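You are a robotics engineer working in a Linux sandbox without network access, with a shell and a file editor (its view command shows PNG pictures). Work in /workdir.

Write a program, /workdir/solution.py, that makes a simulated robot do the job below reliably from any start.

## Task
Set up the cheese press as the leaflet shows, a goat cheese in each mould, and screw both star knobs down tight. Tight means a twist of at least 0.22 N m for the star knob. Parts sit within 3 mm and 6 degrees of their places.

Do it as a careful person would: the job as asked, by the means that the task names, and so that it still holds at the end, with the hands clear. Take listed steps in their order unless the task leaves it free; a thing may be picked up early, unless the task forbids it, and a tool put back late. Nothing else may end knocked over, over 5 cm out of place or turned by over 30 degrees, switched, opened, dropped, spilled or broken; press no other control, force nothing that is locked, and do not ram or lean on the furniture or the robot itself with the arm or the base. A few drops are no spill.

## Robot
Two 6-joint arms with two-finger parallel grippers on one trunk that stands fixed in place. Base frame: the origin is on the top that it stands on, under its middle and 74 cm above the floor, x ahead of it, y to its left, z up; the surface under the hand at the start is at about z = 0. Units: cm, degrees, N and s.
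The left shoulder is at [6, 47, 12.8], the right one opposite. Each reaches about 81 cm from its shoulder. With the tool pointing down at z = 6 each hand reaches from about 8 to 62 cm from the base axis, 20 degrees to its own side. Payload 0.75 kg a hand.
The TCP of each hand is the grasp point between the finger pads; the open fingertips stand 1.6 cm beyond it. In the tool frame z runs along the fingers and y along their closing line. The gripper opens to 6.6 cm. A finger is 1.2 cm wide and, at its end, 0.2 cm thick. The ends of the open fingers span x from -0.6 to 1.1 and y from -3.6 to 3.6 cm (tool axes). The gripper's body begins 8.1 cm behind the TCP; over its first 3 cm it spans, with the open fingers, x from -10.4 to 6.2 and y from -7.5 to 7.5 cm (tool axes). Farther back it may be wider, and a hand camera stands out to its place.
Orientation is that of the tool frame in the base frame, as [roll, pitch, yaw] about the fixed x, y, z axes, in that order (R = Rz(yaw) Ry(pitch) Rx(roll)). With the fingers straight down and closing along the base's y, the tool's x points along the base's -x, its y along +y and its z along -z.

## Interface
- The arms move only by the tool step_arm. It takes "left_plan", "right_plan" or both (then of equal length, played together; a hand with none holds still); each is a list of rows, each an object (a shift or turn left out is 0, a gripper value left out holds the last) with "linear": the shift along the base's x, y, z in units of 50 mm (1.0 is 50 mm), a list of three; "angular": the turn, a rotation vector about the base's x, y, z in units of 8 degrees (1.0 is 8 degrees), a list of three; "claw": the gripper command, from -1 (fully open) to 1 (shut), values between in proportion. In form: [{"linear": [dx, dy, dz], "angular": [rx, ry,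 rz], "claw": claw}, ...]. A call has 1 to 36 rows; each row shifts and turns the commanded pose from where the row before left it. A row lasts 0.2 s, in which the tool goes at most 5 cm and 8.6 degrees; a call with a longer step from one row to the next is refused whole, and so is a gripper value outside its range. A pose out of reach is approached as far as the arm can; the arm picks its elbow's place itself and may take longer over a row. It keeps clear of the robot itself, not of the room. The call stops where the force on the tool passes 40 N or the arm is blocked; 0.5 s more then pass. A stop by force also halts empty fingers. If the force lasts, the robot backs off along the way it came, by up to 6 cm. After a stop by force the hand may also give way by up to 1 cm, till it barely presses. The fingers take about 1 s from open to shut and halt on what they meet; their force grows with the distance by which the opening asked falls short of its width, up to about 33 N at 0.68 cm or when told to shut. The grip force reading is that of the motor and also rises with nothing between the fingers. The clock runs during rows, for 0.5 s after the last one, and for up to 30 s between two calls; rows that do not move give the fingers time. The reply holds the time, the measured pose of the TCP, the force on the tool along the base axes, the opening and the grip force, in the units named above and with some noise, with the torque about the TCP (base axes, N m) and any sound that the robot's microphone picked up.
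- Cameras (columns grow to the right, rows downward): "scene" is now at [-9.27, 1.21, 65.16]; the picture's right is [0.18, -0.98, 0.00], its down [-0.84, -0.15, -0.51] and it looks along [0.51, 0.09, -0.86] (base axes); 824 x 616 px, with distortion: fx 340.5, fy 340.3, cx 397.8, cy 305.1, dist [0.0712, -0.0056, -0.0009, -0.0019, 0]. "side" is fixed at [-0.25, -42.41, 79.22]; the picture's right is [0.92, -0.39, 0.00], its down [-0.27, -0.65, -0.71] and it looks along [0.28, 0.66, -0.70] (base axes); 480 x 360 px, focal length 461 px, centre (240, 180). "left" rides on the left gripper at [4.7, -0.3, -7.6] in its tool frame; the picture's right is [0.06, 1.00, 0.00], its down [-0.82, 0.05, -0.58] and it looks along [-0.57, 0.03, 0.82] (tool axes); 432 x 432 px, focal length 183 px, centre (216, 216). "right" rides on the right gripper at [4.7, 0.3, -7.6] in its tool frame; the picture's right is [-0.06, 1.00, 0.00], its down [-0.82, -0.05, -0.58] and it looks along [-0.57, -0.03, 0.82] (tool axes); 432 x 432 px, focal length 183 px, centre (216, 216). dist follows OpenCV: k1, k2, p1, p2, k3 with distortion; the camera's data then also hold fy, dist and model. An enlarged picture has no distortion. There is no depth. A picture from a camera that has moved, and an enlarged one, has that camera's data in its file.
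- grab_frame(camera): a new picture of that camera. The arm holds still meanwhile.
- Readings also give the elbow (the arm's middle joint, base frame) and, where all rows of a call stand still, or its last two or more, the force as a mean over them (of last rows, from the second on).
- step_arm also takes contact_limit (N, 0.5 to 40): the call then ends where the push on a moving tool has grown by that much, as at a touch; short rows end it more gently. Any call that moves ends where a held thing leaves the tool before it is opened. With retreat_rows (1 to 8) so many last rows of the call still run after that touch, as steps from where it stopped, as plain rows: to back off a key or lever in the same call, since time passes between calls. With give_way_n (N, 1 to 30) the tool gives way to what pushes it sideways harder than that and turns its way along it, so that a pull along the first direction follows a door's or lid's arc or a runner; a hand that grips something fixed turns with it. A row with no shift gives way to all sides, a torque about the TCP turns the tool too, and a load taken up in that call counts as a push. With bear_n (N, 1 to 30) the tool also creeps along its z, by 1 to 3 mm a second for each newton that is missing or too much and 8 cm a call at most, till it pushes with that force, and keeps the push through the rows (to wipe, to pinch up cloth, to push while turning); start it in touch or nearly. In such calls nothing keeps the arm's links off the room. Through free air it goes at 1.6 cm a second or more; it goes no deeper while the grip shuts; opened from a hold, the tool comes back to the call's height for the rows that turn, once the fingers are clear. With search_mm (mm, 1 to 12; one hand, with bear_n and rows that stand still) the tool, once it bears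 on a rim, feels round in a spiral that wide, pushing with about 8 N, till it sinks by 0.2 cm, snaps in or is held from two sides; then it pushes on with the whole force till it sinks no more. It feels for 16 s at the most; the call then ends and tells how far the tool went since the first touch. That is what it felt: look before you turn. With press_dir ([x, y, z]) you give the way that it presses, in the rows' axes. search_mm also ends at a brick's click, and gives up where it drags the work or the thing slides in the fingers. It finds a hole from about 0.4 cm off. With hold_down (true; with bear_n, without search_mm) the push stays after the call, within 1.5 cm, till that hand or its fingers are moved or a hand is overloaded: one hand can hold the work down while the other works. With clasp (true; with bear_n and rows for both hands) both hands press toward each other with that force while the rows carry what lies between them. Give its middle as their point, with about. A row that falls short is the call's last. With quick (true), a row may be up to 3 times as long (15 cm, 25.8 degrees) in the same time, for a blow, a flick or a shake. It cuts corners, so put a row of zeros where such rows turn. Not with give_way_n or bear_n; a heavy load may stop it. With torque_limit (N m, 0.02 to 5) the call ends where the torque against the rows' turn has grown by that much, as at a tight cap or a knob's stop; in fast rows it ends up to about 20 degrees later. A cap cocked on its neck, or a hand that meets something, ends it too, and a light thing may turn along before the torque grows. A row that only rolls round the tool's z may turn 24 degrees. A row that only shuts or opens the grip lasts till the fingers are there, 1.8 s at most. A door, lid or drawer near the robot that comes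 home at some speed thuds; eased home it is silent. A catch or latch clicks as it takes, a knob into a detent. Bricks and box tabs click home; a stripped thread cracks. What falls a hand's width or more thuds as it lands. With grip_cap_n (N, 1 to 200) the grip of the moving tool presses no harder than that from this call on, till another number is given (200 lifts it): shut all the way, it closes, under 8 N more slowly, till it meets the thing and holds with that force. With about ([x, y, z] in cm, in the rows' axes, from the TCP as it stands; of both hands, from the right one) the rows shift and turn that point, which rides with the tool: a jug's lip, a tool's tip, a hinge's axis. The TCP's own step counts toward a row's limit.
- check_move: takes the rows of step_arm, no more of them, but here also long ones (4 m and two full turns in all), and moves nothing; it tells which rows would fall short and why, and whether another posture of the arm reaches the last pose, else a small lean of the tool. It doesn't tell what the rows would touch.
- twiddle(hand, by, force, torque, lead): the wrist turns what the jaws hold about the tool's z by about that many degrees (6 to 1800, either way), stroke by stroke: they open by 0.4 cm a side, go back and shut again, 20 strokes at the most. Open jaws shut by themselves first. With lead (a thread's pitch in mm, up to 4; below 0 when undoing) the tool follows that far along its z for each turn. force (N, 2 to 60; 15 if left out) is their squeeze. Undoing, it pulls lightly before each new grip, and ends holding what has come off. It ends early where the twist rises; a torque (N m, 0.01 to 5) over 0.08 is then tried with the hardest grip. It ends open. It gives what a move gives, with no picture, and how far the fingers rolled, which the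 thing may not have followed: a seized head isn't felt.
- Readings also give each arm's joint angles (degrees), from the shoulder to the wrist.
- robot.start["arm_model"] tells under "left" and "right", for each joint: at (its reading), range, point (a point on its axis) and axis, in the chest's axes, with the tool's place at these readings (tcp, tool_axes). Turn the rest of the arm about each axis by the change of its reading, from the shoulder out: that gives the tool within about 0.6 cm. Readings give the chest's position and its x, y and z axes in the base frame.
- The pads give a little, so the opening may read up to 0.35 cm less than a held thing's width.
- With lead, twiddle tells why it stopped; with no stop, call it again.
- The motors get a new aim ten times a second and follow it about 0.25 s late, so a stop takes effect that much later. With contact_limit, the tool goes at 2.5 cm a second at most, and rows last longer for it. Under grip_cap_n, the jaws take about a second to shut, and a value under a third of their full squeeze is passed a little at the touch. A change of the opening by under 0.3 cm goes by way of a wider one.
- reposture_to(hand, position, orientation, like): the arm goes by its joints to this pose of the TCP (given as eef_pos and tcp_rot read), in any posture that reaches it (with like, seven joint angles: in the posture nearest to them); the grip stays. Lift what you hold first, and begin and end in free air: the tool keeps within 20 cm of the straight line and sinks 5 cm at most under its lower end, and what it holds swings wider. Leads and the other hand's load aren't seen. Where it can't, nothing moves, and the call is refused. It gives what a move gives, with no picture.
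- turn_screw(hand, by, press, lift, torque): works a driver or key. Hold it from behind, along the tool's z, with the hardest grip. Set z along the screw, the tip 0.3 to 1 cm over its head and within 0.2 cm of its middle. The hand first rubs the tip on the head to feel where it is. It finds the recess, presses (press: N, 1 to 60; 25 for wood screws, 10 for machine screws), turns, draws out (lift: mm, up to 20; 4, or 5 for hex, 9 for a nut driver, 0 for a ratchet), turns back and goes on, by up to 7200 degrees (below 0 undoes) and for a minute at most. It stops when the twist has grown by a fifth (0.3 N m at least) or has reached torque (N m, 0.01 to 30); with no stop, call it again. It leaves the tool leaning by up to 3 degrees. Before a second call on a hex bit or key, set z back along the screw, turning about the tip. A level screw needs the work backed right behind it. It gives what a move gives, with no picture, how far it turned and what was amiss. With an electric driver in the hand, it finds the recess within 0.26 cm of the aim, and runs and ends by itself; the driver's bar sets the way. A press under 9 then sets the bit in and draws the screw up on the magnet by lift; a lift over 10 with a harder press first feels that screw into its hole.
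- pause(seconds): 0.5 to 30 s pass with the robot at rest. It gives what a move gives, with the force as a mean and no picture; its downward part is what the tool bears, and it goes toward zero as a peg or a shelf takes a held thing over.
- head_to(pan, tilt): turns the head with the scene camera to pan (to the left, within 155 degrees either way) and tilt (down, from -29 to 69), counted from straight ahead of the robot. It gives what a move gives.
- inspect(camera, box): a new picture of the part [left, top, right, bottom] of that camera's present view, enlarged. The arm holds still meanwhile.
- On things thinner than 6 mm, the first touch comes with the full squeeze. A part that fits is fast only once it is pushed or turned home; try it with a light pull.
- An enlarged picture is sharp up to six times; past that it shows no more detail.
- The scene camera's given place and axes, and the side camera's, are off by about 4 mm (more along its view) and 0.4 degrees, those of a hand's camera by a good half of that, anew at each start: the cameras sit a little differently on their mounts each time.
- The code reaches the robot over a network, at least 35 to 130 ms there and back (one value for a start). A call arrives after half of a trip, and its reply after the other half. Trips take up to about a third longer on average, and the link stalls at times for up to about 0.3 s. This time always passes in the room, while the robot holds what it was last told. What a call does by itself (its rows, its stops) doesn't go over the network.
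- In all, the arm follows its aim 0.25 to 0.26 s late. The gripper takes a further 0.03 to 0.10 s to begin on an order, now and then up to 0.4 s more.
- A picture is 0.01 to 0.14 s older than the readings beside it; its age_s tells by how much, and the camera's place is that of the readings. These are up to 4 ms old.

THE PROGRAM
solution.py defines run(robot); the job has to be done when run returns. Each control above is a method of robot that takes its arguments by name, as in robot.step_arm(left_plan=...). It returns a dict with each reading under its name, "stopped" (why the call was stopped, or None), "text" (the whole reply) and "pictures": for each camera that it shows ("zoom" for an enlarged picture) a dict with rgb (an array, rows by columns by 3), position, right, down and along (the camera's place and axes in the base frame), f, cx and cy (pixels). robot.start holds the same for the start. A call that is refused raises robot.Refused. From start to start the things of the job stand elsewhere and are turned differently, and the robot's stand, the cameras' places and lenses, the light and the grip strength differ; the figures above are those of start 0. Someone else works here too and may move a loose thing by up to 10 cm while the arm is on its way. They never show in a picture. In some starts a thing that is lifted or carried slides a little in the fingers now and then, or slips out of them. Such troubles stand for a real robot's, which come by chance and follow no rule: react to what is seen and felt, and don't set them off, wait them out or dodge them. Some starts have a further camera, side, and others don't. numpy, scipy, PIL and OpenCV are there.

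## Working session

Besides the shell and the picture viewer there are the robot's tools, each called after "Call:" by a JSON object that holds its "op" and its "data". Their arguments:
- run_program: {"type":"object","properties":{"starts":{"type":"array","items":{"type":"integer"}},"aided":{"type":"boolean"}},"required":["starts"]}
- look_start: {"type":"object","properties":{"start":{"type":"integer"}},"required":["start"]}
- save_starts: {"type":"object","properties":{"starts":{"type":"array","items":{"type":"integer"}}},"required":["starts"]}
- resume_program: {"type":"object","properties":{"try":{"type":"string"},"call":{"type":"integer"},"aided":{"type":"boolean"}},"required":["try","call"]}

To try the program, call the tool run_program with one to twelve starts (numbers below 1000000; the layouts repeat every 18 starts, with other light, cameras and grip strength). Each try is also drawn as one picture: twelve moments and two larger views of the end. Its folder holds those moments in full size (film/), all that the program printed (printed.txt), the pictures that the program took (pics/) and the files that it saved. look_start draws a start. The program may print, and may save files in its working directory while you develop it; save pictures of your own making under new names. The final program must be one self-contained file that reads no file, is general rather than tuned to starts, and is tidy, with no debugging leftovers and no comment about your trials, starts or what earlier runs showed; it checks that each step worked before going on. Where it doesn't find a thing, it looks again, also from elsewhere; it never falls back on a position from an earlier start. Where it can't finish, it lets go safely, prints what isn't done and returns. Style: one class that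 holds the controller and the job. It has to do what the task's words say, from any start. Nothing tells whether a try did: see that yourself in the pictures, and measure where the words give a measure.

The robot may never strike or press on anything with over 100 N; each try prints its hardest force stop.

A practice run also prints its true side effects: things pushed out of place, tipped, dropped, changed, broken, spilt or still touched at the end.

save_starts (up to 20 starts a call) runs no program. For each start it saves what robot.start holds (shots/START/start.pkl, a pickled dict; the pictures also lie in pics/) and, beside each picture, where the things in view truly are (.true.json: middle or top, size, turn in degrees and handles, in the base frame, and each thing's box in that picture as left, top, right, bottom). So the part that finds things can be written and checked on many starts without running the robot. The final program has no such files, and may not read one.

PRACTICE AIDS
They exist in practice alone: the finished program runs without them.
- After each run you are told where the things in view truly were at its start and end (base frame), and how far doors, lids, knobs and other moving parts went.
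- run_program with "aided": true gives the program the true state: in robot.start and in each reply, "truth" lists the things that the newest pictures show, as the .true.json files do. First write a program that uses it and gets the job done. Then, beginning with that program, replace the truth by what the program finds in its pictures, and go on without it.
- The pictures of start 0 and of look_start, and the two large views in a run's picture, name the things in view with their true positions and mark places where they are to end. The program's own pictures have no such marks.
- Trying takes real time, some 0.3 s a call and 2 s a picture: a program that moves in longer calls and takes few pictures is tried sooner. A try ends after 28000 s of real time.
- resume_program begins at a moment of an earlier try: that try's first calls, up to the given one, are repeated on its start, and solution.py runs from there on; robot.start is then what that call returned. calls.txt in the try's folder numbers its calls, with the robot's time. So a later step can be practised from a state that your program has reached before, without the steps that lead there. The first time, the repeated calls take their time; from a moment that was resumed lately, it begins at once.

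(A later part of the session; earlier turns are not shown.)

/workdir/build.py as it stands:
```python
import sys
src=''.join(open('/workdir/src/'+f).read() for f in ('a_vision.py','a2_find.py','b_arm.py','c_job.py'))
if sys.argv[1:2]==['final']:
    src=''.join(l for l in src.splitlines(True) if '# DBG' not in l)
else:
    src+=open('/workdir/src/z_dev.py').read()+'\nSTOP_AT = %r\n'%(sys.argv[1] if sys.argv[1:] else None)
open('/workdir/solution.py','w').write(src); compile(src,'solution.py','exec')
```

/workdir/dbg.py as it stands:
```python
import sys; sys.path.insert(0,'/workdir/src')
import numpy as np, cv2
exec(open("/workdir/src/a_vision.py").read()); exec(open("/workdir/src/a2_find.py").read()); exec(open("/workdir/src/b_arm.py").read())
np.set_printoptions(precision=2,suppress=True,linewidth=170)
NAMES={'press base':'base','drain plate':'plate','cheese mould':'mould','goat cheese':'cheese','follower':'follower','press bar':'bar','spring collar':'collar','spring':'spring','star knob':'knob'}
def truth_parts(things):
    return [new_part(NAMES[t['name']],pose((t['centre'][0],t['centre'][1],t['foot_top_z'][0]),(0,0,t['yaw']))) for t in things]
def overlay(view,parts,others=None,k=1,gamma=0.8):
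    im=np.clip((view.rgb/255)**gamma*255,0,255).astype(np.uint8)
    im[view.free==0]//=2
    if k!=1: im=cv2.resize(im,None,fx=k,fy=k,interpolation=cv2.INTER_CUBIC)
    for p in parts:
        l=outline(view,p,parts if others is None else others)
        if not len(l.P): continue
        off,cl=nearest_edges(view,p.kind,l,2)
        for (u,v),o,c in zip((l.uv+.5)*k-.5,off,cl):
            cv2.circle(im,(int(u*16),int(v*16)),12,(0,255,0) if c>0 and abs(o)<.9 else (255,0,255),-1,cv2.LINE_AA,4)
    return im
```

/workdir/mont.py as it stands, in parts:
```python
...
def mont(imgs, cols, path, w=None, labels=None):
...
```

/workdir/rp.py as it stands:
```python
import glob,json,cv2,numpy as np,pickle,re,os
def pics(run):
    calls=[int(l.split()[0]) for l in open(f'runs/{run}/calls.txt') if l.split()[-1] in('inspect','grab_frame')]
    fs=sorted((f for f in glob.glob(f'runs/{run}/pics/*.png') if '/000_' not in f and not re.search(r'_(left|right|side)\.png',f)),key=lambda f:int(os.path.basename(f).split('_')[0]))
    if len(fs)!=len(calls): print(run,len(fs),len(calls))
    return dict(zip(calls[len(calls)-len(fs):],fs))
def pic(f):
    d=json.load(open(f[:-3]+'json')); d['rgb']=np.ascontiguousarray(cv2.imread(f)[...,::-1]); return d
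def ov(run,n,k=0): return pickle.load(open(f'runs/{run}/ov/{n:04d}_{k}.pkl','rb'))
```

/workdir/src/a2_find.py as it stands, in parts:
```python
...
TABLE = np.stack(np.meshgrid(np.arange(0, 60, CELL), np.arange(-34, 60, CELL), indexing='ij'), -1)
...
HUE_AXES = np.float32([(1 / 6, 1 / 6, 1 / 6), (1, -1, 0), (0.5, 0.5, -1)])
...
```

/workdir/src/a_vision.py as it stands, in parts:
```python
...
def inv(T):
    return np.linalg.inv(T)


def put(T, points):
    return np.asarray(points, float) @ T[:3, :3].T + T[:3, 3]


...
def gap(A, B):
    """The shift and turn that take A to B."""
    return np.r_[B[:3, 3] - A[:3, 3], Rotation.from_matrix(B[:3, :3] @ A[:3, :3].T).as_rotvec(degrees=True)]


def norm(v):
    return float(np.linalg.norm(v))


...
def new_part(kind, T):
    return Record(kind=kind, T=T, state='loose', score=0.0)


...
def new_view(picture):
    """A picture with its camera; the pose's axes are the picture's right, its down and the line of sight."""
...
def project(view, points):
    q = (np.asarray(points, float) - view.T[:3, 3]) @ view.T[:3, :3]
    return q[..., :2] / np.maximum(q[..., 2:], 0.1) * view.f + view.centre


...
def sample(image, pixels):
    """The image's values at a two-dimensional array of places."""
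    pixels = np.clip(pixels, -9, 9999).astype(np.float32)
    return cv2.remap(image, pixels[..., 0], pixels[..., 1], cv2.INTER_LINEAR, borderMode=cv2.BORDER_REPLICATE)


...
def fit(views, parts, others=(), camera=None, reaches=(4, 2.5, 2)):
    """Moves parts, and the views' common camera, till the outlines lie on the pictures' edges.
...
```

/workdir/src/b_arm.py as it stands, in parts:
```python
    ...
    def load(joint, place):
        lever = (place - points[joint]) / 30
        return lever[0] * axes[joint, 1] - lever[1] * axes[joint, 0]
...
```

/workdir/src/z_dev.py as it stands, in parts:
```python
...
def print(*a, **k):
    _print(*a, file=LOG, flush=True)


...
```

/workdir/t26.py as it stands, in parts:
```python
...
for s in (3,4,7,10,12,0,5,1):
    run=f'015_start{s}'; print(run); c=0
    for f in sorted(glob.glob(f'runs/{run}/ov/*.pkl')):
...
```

Call:
{"op": "run_program", "data": {"starts": [0,3,4,7], "aided": true}}

```text
start 0: the program ran to its end; ended at 180 s after 183 calls; force stops 0; side effects: none; picture: runs/016_start0/film.png
truly, at the start (base frame, cm): press base middle [19.7, 5.5, 9.4], turned -80.0 degrees; drain plate middle [34.2, -1.7, 1.5], turned -90.0 degrees; cheese mould middle [10.8, 29.2, 2.8], turned -74.0 degrees; goat cheese middle [22.7, 36.7, 3.1], turned -92.0 degrees; follower middle [20.2, 46.2, 2.0], turned -99.0 degrees; cheese mould middle [28.9, 26.7, 2.8], turned -84.0 degrees; goat cheese middle [30.7, 36.4, 3.1], turned -92.0 degrees; follower middle [27.7, 45.9, 2.0], turned -78.0 degrees; cheese mould middle [36.3, 24.9, 2.8], turned -91.0 degrees; goat cheese middle [38.7, 36.2, 3.1], turned -92.0 degrees; follower middle [38.7, 47.2, 2.0], turned -85.0 degrees; press bar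 middle [46.3, 4.5, 0.8], turned -92.0 degrees; spring collar middle [38.2, -16.7, 0.4], turned -108.0 degrees; spring collar middle [40.7, 4.0, 0.4], turned -96.0 degrees; spring middle [37.2, 16.7, 1.8], turned -79.0 degrees; spring collar middle [40.9, -1.1, 0.4], turned -99.0 degrees
truly, at the end (base frame, cm): press base middle [19.7, 5.5, 9.4], turned -80.0 degrees; drain plate middle [34.2, -1.7, 1.5], turned -90.0 degrees; cheese mould middle [10.8, 29.2, 2.8], turned -74.0 degrees; goat cheese middle [22.7, 36.7, 3.1], turned -92.0 degrees; follower middle [20.2, 46.2, 2.0], turned -99.0 degrees; cheese mould middle [28.9, 26.7, 2.8], turned -84.0 degrees; goat cheese middle [30.7, 36.4, 3.1], turned -92.0 degrees; follower middle [27.7, 45.9, 2.0], turned -78.0 degrees; cheese mould middle [36.3, 24.9, 2.8], turned -91.0 degrees; goat cheese middle [38.7, 36.2, 3.1], turned -92.0 degrees; follower middle [38.7, 47.2, 2.0], turned -85.0 degrees; press bar middle [46.3, 4.5, 0.8], turned -92.0 degrees; spring collar middle [38.2, -16.7, 0.4], turned -108.0 degrees; spring collar middle [40.7, 4.0, 0.4], turned -96.0 degrees; spring middle [37.2, 16.7, 1.8], turned -79.0 degrees; spring collar middle [40.9, -1.1, 0.4], turned -99.0 degrees

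start 3: the program ran to its end; ended at 188 s after 183 calls; force stops 0; side effects: none; picture: runs/016_start3/film.png
truly, at the start (base frame, cm): press base middle [17.5, 4.7, 9.4], turned -108.0 degrees; drain plate middle [33.5, 0.4, 1.5], turned -87.0 degrees; cheese mould middle [18.3, 26.1, 2.8], turned -88.0 degrees; goat cheese middle [20.5, 36.0, 3.1], turned -90.0 degrees; follower middle [20.0, 45.3, 2.0], turned -52.0 degrees; cheese mould middle [26.3, 27.0, 2.8], turned -85.0 degrees; goat cheese middle [28.5, 36.0, 3.1], turned -90.0 degrees; follower middle [30.0, 47.2, 2.0], turned -87.0 degrees; cheese mould middle [36.3, 26.1, 2.8], turned -96.0 degrees; goat cheese middle [36.5, 36.0, 3.1], turned -90.0 degrees; follower middle [39.5, 49.0, 2.0], turned -112.0 degrees; press bar middle [46.8, 1.9, 0.8], turned -90.0 degrees; spring collar middle [37.3, -15.2, 0.4], turned -95.0 degrees; spring collar middle [41.4, 3.4, 0.4], turned -99.0 degrees; spring middle [40.3, 15.4, 1.8], turned -86.0 degrees; spring collar middle [41.1, -2.6, 0.4], turned -104.0 degrees
truly, at the end (base frame, cm): press base middle [17.5, 4.7, 9.4], turned -108.0 degrees; drain plate middle [33.5, 0.4, 1.5], turned -87.0 degrees; cheese mould middle [18.3, 26.1, 2.8], turned -88.0 degrees; goat cheese middle [20.5, 36.0, 3.1], turned -90.0 degrees; follower middle [20.0, 45.3, 2.0], turned -52.0 degrees; cheese mould middle [26.3, 27.0, 2.8], turned -85.0 degrees; goat cheese middle [28.5, 36.0, 3.1], turned -90.0 degrees; follower middle [30.0, 47.2, 2.0], turned -87.0 degrees; cheese mould middle [36.3, 26.1, 2.8], turned -96.0 degrees; goat cheese middle [36.5, 36.0, 3.1], turned -90.0 degrees; follower middle [39.5, 49.0, 2.0], turned -112.0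 degrees; press bar middle [46.8, 1.9, 0.8], turned -90.0 degrees; spring collar middle [37.3, -15.2, 0.4], turned -95.0 degrees; spring collar middle [41.4, 3.4, 0.4], turned -99.0 degrees; spring middle [40.3, 15.4, 1.8], turned -86.0 degrees; spring collar middle [41.1, -2.6, 0.4], turned -104.0 degrees

start 4: the program ran to its end; ended at 184 s after 183 calls; force stops 0; side effects: none; picture: runs/016_start4/film.png
truly, at the start (base frame, cm): press base middle [17.6, 2.6, 9.4], turned -87.0 degrees; drain plate middle [30.7, -5.6, 1.5], turned -88.0 degrees; cheese mould middle [17.7, 23.4, 2.8], turned -83.0 degrees; goat cheese middle [18.0, 35.8, 3.1], turned -91.0 degrees; follower middle [20.8, 48.4, 2.0], turned -82.0 degrees; cheese mould middle [28.9, 26.3, 2.8], turned -83.0 degrees; goat cheese middle [26.0, 35.7, 3.1], turned -91.0 degrees; follower middle [28.6, 44.8, 2.0], turned -118.0 degrees; cheese mould middle [36.5, 26.6, 2.8], turned -90.0 degrees; goat cheese middle [34.0, 35.5, 3.1], turned -91.0 degrees; follower middle [40.2, 45.2, 2.0], turned -82.0 degrees; press bar middle [46.7, 4.1, 0.8], turned -89.0 degrees; spring collar middle [38.7, -12.9, 0.4], turned -113.0 degrees; spring collar middle [39.4, 1.4, 0.4], turned -110.0 degrees; spring middle [37.2, 17.8, 1.8], turned -102.0 degrees; spring collar middle [41.2, -6.3, 0.4], turned -98.0 degrees
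truly, at the end (base frame, cm): press base middle [17.6, 2.6, 9.4], turned -87.0 degrees; drain plate middle [30.7, -5.6, 1.5], turned -88.0 degrees; cheese mould middle [17.7, 23.4, 2.8], turned -83.0 degrees; goat cheese middle [18.0, 35.8, 3.1], turned -91.0 degrees; follower middle [20.8, 48.4, 2.0], turned -82.0 degrees; cheese mould middle [28.9, 26.3, 2.8], turned -83.0 degrees; goat cheese middle [26.0, 35.7, 3.1], turned -91.0 degrees; follower middle [28.6, 44.8, 2.0], turned -118.0 degrees; cheese mould middle [36.5, 26.6, 2.8], turned -90.0 degrees; goat cheese middle [34.0, 35.5, 3.1], turned -91.0 degrees; follower middle [40.2, 45.2, 2.0], turned -82.0 degrees; press bar middle [46.7, 4.1, 0.8], turned -89.0 degrees; spring collar middle [38.7, -12.9, 0.4], turned -113.0 degrees; spring collar middle [39.4, 1.4, 0.4], turned -110.0 degrees; spring middle [37.2, 17.8, 1.8], turned -102.0 degrees; spring collar middle [41.2, -6.3, 0.4], turned -98.0 degrees

start 7: the program ran to its end; ended at 181 s after 183 calls; force stops 0; side effects: none; picture: runs/016_start7/film.png
truly, at the start (base frame, cm): press base middle [18.1, 4.7, 9.4], turned -103.0 degrees; drain plate middle [33.2, 1.6, 1.5], turned -95.0 degrees; cheese mould middle [14.7, 26.8, 2.8], turned -104.0 degrees; goat cheese middle [24.2, 35.5, 3.1], turned -87.0 degrees; follower middle [14.8, 35.8, 2.0], turned -77.0 degrees; cheese mould middle [29.1, 26.3, 2.8], turned -93.0 degrees; goat cheese middle [32.2, 35.9, 3.1], turned -87.0 degrees; follower middle [20.5, 47.0, 2.0], turned -90.0 degrees; cheese mould middle [39.8, 26.3, 2.8], turned -98.0 degrees; goat cheese middle [40.2, 36.4, 3.1], turned -87.0 degrees; follower middle [36.3, 46.6, 2.0], turned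 -76.0 degrees; press bar middle [47.0, 4.5, 0.8], turned -90.0 degrees; spring collar middle [39.3, -15.7, 0.4], turned -73.0 degrees; spring collar middle [40.5, 3.2, 0.4], turned -86.0 degrees; spring middle [36.8, 17.4, 1.8], turned -119.0 degrees; spring collar middle [41.5, -6.1, 0.4], turned -78.0 degrees
truly, at the end (base frame, cm): press base middle [18.1, 4.7, 9.4], turned -103.0 degrees; drain plate middle [33.2, 1.6, 1.5], turned -95.0 degrees; cheese mould middle [14.7, 26.8, 2.8], turned -104.0 degrees; goat cheese middle [24.2, 35.5, 3.1], turned -87.0 degrees; follower middle [14.8, 35.8, 2.0], turned -77.0 degrees; cheese mould middle [29.1, 26.3, 2.8], turned -93.0 degrees; goat cheese middle [32.2, 35.9, 3.1], turned -87.0 degrees; follower middle [20.5, 47.0, 2.0], turned -90.0 degrees; cheese mould middle [39.8, 26.3, 2.8], turned -98.0 degrees; goat cheese middle [40.2, 36.4, 3.1], turned -87.0 degrees; follower middle [36.3, 46.6, 2.0], turned -76.0 degrees; press bar middle [47.0, 4.5, 0.8], turned -90.0 degrees; spring collar middle [39.3, -15.7, 0.4], turned -73.0 degrees; spring collar middle [40.5, 3.2, 0.4], turned -86.0 degrees; spring middle [36.8, 17.4, 1.8], turned -119.0 degrees; spring collar middle [41.5, -6.1, 0.4], turned -78.0 degrees
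```

```bash
cd /workdir && cat > t28.py <<'EOF'
import pickle,glob,numpy as np,sys
np.set_printoptions(precision=2,suppress=True,linewidth=170)
R=sum((pickle.load(open(f,'rb')) for f in glob.glob('runs/%s*/fine.pkl'%sys.argv[1])),[])
for mode in sorted({r[0] for r in R}):
    print('mode',mode)
    for i in sorted({r[1] for r in R}):
        E=np.array([r[3] for r in R if r[:2]==(mode,i)])
        dq=np.array([R[k][4]-R[k-1][4] for k in range(len(R)) if R[k][:2]==(mode,i)])
        print('  ',i,len(E),'lat',np.percentile(np.hypot(*E[:,:2].T),[25,50,75,95]),'z %.2f %.2f'%(E[:,2].mean(),E[:,2].std()),'tilt %.2f yaw %.2f'%(np.hypot(*E[:,3:5].T).mean(),E[:,5].std()),'moved',(np.abs(dq)>.1).mean(0) if i else '')
EOF
python3 t28.py 016
```

```text
mode 0
   0 24 lat [0.04 0.07 0.09 0.12] z 0.02 0.09 tilt 0.23 yaw 0.15 moved 
   1 24 lat [0.03 0.05 0.08 0.12] z -0.06 0.07 tilt 0.21 yaw 0.13 moved [0.29 0.5  0.38 0.25 0.5  0.42]
   2 24 lat [0.04 0.06 0.09 0.14] z -0.02 0.11 tilt 0.21 yaw 0.16 moved [0.38 0.33 0.38 0.5  0.5  0.42]
   3 24 lat [0.04 0.06 0.08 0.11] z 0.02 0.07 tilt 0.16 yaw 0.11 moved [0.17 0.38 0.54 0.29 0.38 0.42]
   4 24 lat [0.05 0.07 0.08 0.1 ] z 0.02 0.08 tilt 0.19 yaw 0.15 moved [0.25 0.38 0.33 0.33 0.46 0.42]
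   5 24 lat [0.06 0.08 0.1  0.18] z 0.07 0.11 tilt 0.24 yaw 0.13 moved [0.29 0.33 0.88 0.38 0.92 0.38]
   6 24 lat [0.03 0.06 0.09 0.15] z -0.06 0.10 tilt 0.17 yaw 0.11 moved [0.33 0.46 1.   0.33 0.96 0.54]
   7 24 lat [0.03 0.05 0.07 0.11] z -0.04 0.09 tilt 0.17 yaw 0.12 moved [0.12 0.58 0.83 0.25 0.83 0.25]
mode 1
   0 24 lat [0.03 0.07 0.09 0.12] z 0.11 0.13 tilt 0.36 yaw 0.13 moved 
   1 24 lat [0.03 0.05 0.09 0.13] z 0.11 0.12 tilt 0.50 yaw 0.12 moved [0.   0.12 0.12 0.21 0.54 0.29]
   2 24 lat [0.04 0.06 0.1  0.13] z 0.10 0.12 tilt 0.54 yaw 0.12 moved [0.17 0.17 0.21 0.29 0.33 0.25]
   3 24 lat [0.04 0.06 0.1  0.15] z 0.10 0.13 tilt 0.55 yaw 0.14 moved [0.12 0.   0.12 0.21 0.29 0.38]
   4 24 lat [0.04 0.06 0.1  0.13] z 0.10 0.13 tilt 0.55 yaw 0.16 moved [0.08 0.04 0.08 0.33 0.5  0.5 ]
   5 24 lat [0.03 0.05 0.11 0.13] z 0.19 0.12 tilt 0.36 yaw 0.14 moved [0.17 0.79 0.21 0.54 0.54 0.42]
   6 24 lat [0.04 0.06 0.07 0.13] z 0.06 0.09 tilt 0.97 yaw 0.14 moved [0.08 0.96 0.21 0.33 0.79 0.46]
   7 24 lat [0.04 0.05 0.08 0.13] z 0.03 0.07 tilt 1.68 yaw 0.18 moved [0.08 1.   0.21 0.58 0.83 0.38]
mode 2
   0 24 lat [0.04 0.06 0.12 0.13] z -0.06 0.14 tilt 0.42 yaw 0.15 moved 
   1 24 lat [0.04 0.07 0.09 0.12] z -0.09 0.17 tilt 0.45 yaw 0.16 moved [0.12 0.04 0.29 0.08 0.46 0.12]
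   2 24 lat [0.04 0.07 0.09 0.13] z -0.13 0.21 tilt 0.47 yaw 0.18 moved [0.04 0.   0.29 0.08 0.29 0.08]
   3 24 lat [0.05 0.07 0.08 0.14] z -0.16 0.26 tilt 0.48 yaw 0.17 moved [0.08 0.   0.25 0.04 0.38 0.12]
   4 24 lat [0.05 0.07 0.08 0.11] z -0.19 0.31 tilt 0.53 yaw 0.17 moved [0.08 0.   0.33 0.08 0.17 0.08]
   5 24 lat [0.04 0.07 0.1  0.12] z 0.07 0.12 tilt 0.55 yaw 0.20 moved [0.12 0.67 0.33 0.42 0.62 0.12]
   6 24 lat [0.06 0.09 0.12 0.14] z 0.13 0.09 tilt 0.73 yaw 0.20 moved [0.17 0.67 0.54 0.25 0.58 0.21]
   7 24 lat [0.06 0.08 0.1  0.2 ] z 0.18 0.11 tilt 1.06 yaw 0.19 moved [0.17 0.67 0.58 0.29 0.54 0.17]
```

```bash
cd /workdir && python3 build.py && diff src/c_job.py src/c_job_015.bak && ls runs | tail -3 && cat mont.py && python3 - <<'EOF'
import cv2,glob,json
from mont import mont
ims=[cv2.imread(glob.glob(f'shots/{s}/pics/*scene.png')[0])[40:330,130:680,::-1] for s in (1,3,6,9,12,16)]
mont(ims,2,'pics/b.png',w=800)
EOF
```

```text
016_start3
016_start4
016_start7
import numpy as np, cv2
def mont(imgs, cols, path, w=None, labels=None):
    if w: imgs=[cv2.resize(i,(w,int(i.shape[0]*w/i.shape[1])),interpolation=cv2.INTER_AREA if i.shape[1]>w else cv2.INTER_CUBIC) for i in imgs]
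    H=max(i.shape[0] for i in imgs); W=max(i.shape[1] for i in imgs)
    rows=(len(imgs)+cols-1)//cols
    M=np.zeros((H*rows,W*cols,3),np.uint8)
    for k,i in enumerate(imgs):
        i=np.ascontiguousarray(np.clip(i,0,255).astype(np.uint8)).copy()
        if labels is not None: cv2.putText(i,str(labels[k]),(3,14),0,0.5,(255,0,255),1,cv2.LINE_AA)
        M[k//cols*H:k//cols*H+i.shape[0],k%cols*W:k%cols*W+i.shape[1]]=i
    cv2.imwrite(path,M[...,::-1])
```

View /workdir/pics/b.png

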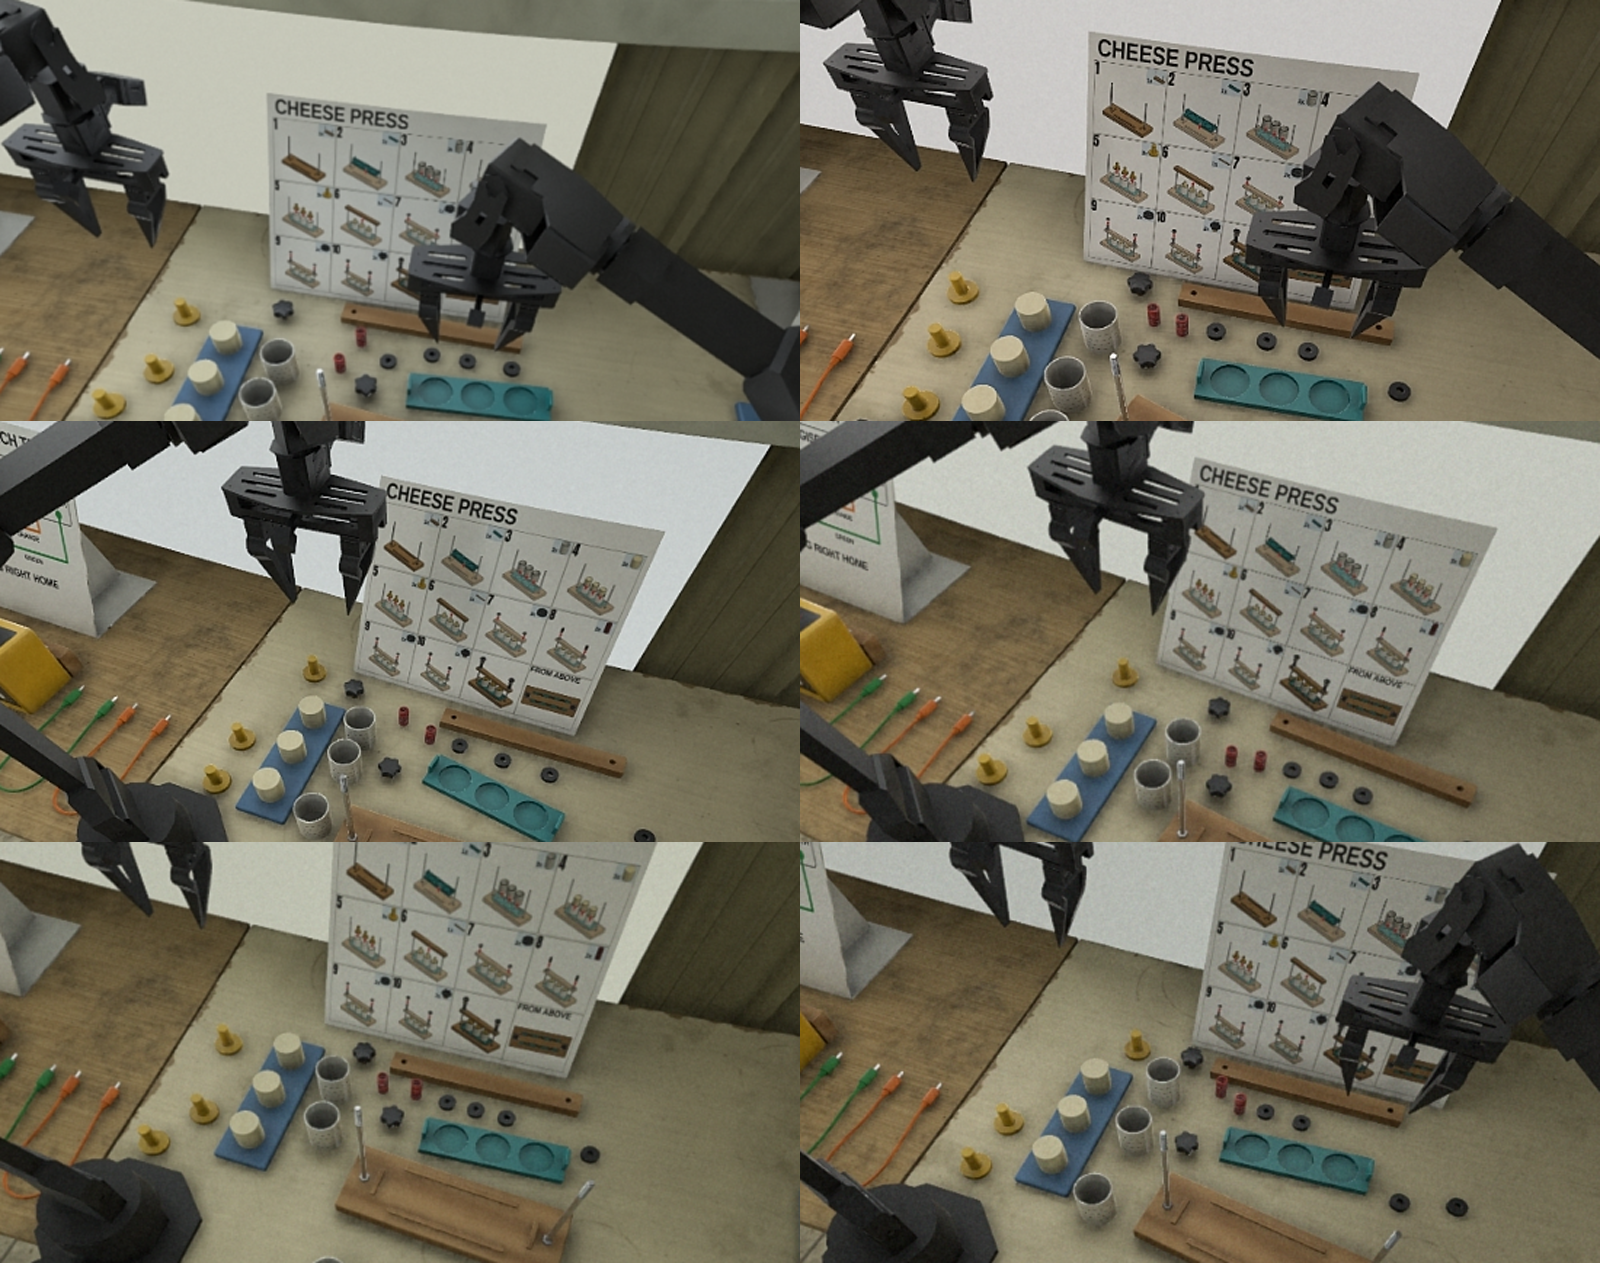

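```bash
cd /workdir && cat > t29.py <<'EOF'
from dbg import *
from rp import *
from mont import mont
# leaflet: rectify the whole scene picture on a leaning plane
ims=[]
for s in (3,9,12,6):
    run=f'015_start{s}'
    f=sorted(glob.glob(f'runs/{run}/pics/*scene.png'))[2]; p=pic(f); v=new_view(p)
    K=np.array([[p['f'],0,p['cx']-.5],[0,p.get('fy',p['f']),p['cy']-.5],[0,0,1]])
    lean=27
    Y,S=np.meshgrid(np.arange(45,-20,-.1),np.arange(45,-5,-.1))
    P=np.dstack([50.5+S*np.sin(np.radians(lean)),Y,S*np.cos(np.radians(lean))])
    q=put(inv(v.T),P.reshape(-1,3)); uv=cv2.projectPoints(q,np.zeros(3),np.zeros(3),K,np.array(p['dist'],float))[0].reshape(*Y.shape,2)
    ims.append(sample(p['rgb'],uv))
    z=new_view(pic(pics(run)[5])); 
    h=lambda pts:np.median(sample(z.log,project(z,pts)).reshape(-1,3),0)@HUE_AXES.T
    t=h(TABLE[60:180:4,200:300:4]@np.eye(2,3))
    print(s,f,'paper',h(P[380:440:3,150:300:3])-t,'cheese',[h(put(T,np.array([[(0,0,3.8),(1,0,3.8),(0,1,3.8)]])))-t for k,T,_ in ov(run,6)['parts'] if k=='cheese'][:2])
mont(ims,2,'pics/b.png')
# knob height from the looks before its pick
for s in (5,0):
    run=f'015_start{s}'; P=pics(run)
    for l in open(f'runs/{run}/log.txt'):
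        if '*kno' in l:
            n=int(l.split()[0]); o=ov(run,n); vs=[]
            for k,d in enumerate(o['views']):
                v=new_view(pic(P[n-len(o['views'])+1+k])); v.T=d['T']; vs.append(v)
            ks=[new_part(k,T) for k,T,st in o['parts'] if k=='knob']; kn=min(ks,key=lambda p:norm(p.T[:3,3]-vs[0].T[:3,3])); T=kn.T
            fit(vs,[(kn,np.array([.5,.5,.5,0,0,5]))],[kn],reaches=(7,5,4,3,2,2)); print(s,n,T[:3,3],gap(T,kn.T),round(kn.score,2))
        if 'gripped knob' in l: g=1
        elif 'in hand' in l and globals().get('g'): print('   ',l.strip()); g=0
EOF
python3 t29.py
```

```text
3 runs/015_start3/pics/052_scene.png paper [ 0.15 -0.06 -0.06] cheese [array([ 0.24, -0.03,  0.08], dtype=float32), array([ 0.22, -0.03,  0.08], dtype=float32)]
9 runs/015_start9/pics/054_scene.png paper [ 0.16 -0.09 -0.05] cheese [array([ 0.2 , -0.06,  0.07], dtype=float32), array([ 0.19, -0.07,  0.07], dtype=float32)]
12 runs/015_start12/pics/054_scene.png paper [ 0.12 -0.06 -0.05] cheese [array([ 0.18, -0.04,  0.07], dtype=float32), array([ 0.16, -0.04,  0.06], dtype=float32)]
6 runs/015_start6/pics/054_scene.png paper [ 0.17 -0.08  0.  ] cheese [array([ 0.23, -0.06,  0.13], dtype=float32), array([ 0.22, -0.06,  0.13], dtype=float32)]
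5 909 [34.72 13.92  0.  ] [ 0.   -0.   -0.01  0.    0.    0.  ] 0.97
5 913 [34.7  13.91  0.  ] [-0.   -0.    0.    0.    0.   -0.02] 0.8
    927  913     in hand [ 0.08  0.01 -0.07 -0.09 -1.1  -0.01] 0.81 0.81 80
5 958 [31.65  0.49  0.  ] [ 0.1   0.01 -0.16  0.    0.    0.07] 0.87
5 965 [31.68  0.65  0.  ] [ 0.07  0.09 -0.21  0.    0.   -0.21] 0.95
5 968 [31.77  0.71  0.  ] [ 0.01  0.01 -0.02  0.    0.    0.11] 0.81
    983  974     in hand [ 0.03 -0.   -0.33  0.02  0.11 -0.01] 1.0 1.0 76
5 1011 [ 21.22 -11.65  18.3 ] [0.05 0.08 0.1  0.   0.   0.08] 0.89
0 1111 [31.8  14.62  0.  ] [ 0.05 -0.02 -0.1   0.    0.    0.12] 0.93
0 1114 [31.78 14.61  0.  ] [ 0.   -0.   -0.    0.    0.    0.01] 0.75
    1126 1157     in hand [ 0.08  0.02 -0.1  -0.05 -1.53  0.08] 0.83 0.79 78
0 1149 [31.7   0.52  0.  ] [ 0.02  0.   -0.03  0.    0.    0.12] 0.78
0 1155 [31.8   0.48  0.  ] [ 0.    0.01 -0.01  0.    0.   -0.08] 0.92
0 1158 [31.78  0.52  0.  ] [-0.01 -0.01  0.02  0.    0.   -0.02] 0.78
    1174 1205     in hand [ 0.09 -0.02 -0.09 -0.09 -0.69  0.11] 0.81 0.79 75
0 1199 [21.9  -7.61 18.42] [ 0.01  0.02  0.03  0.    0.   -0.01] 0.9
```

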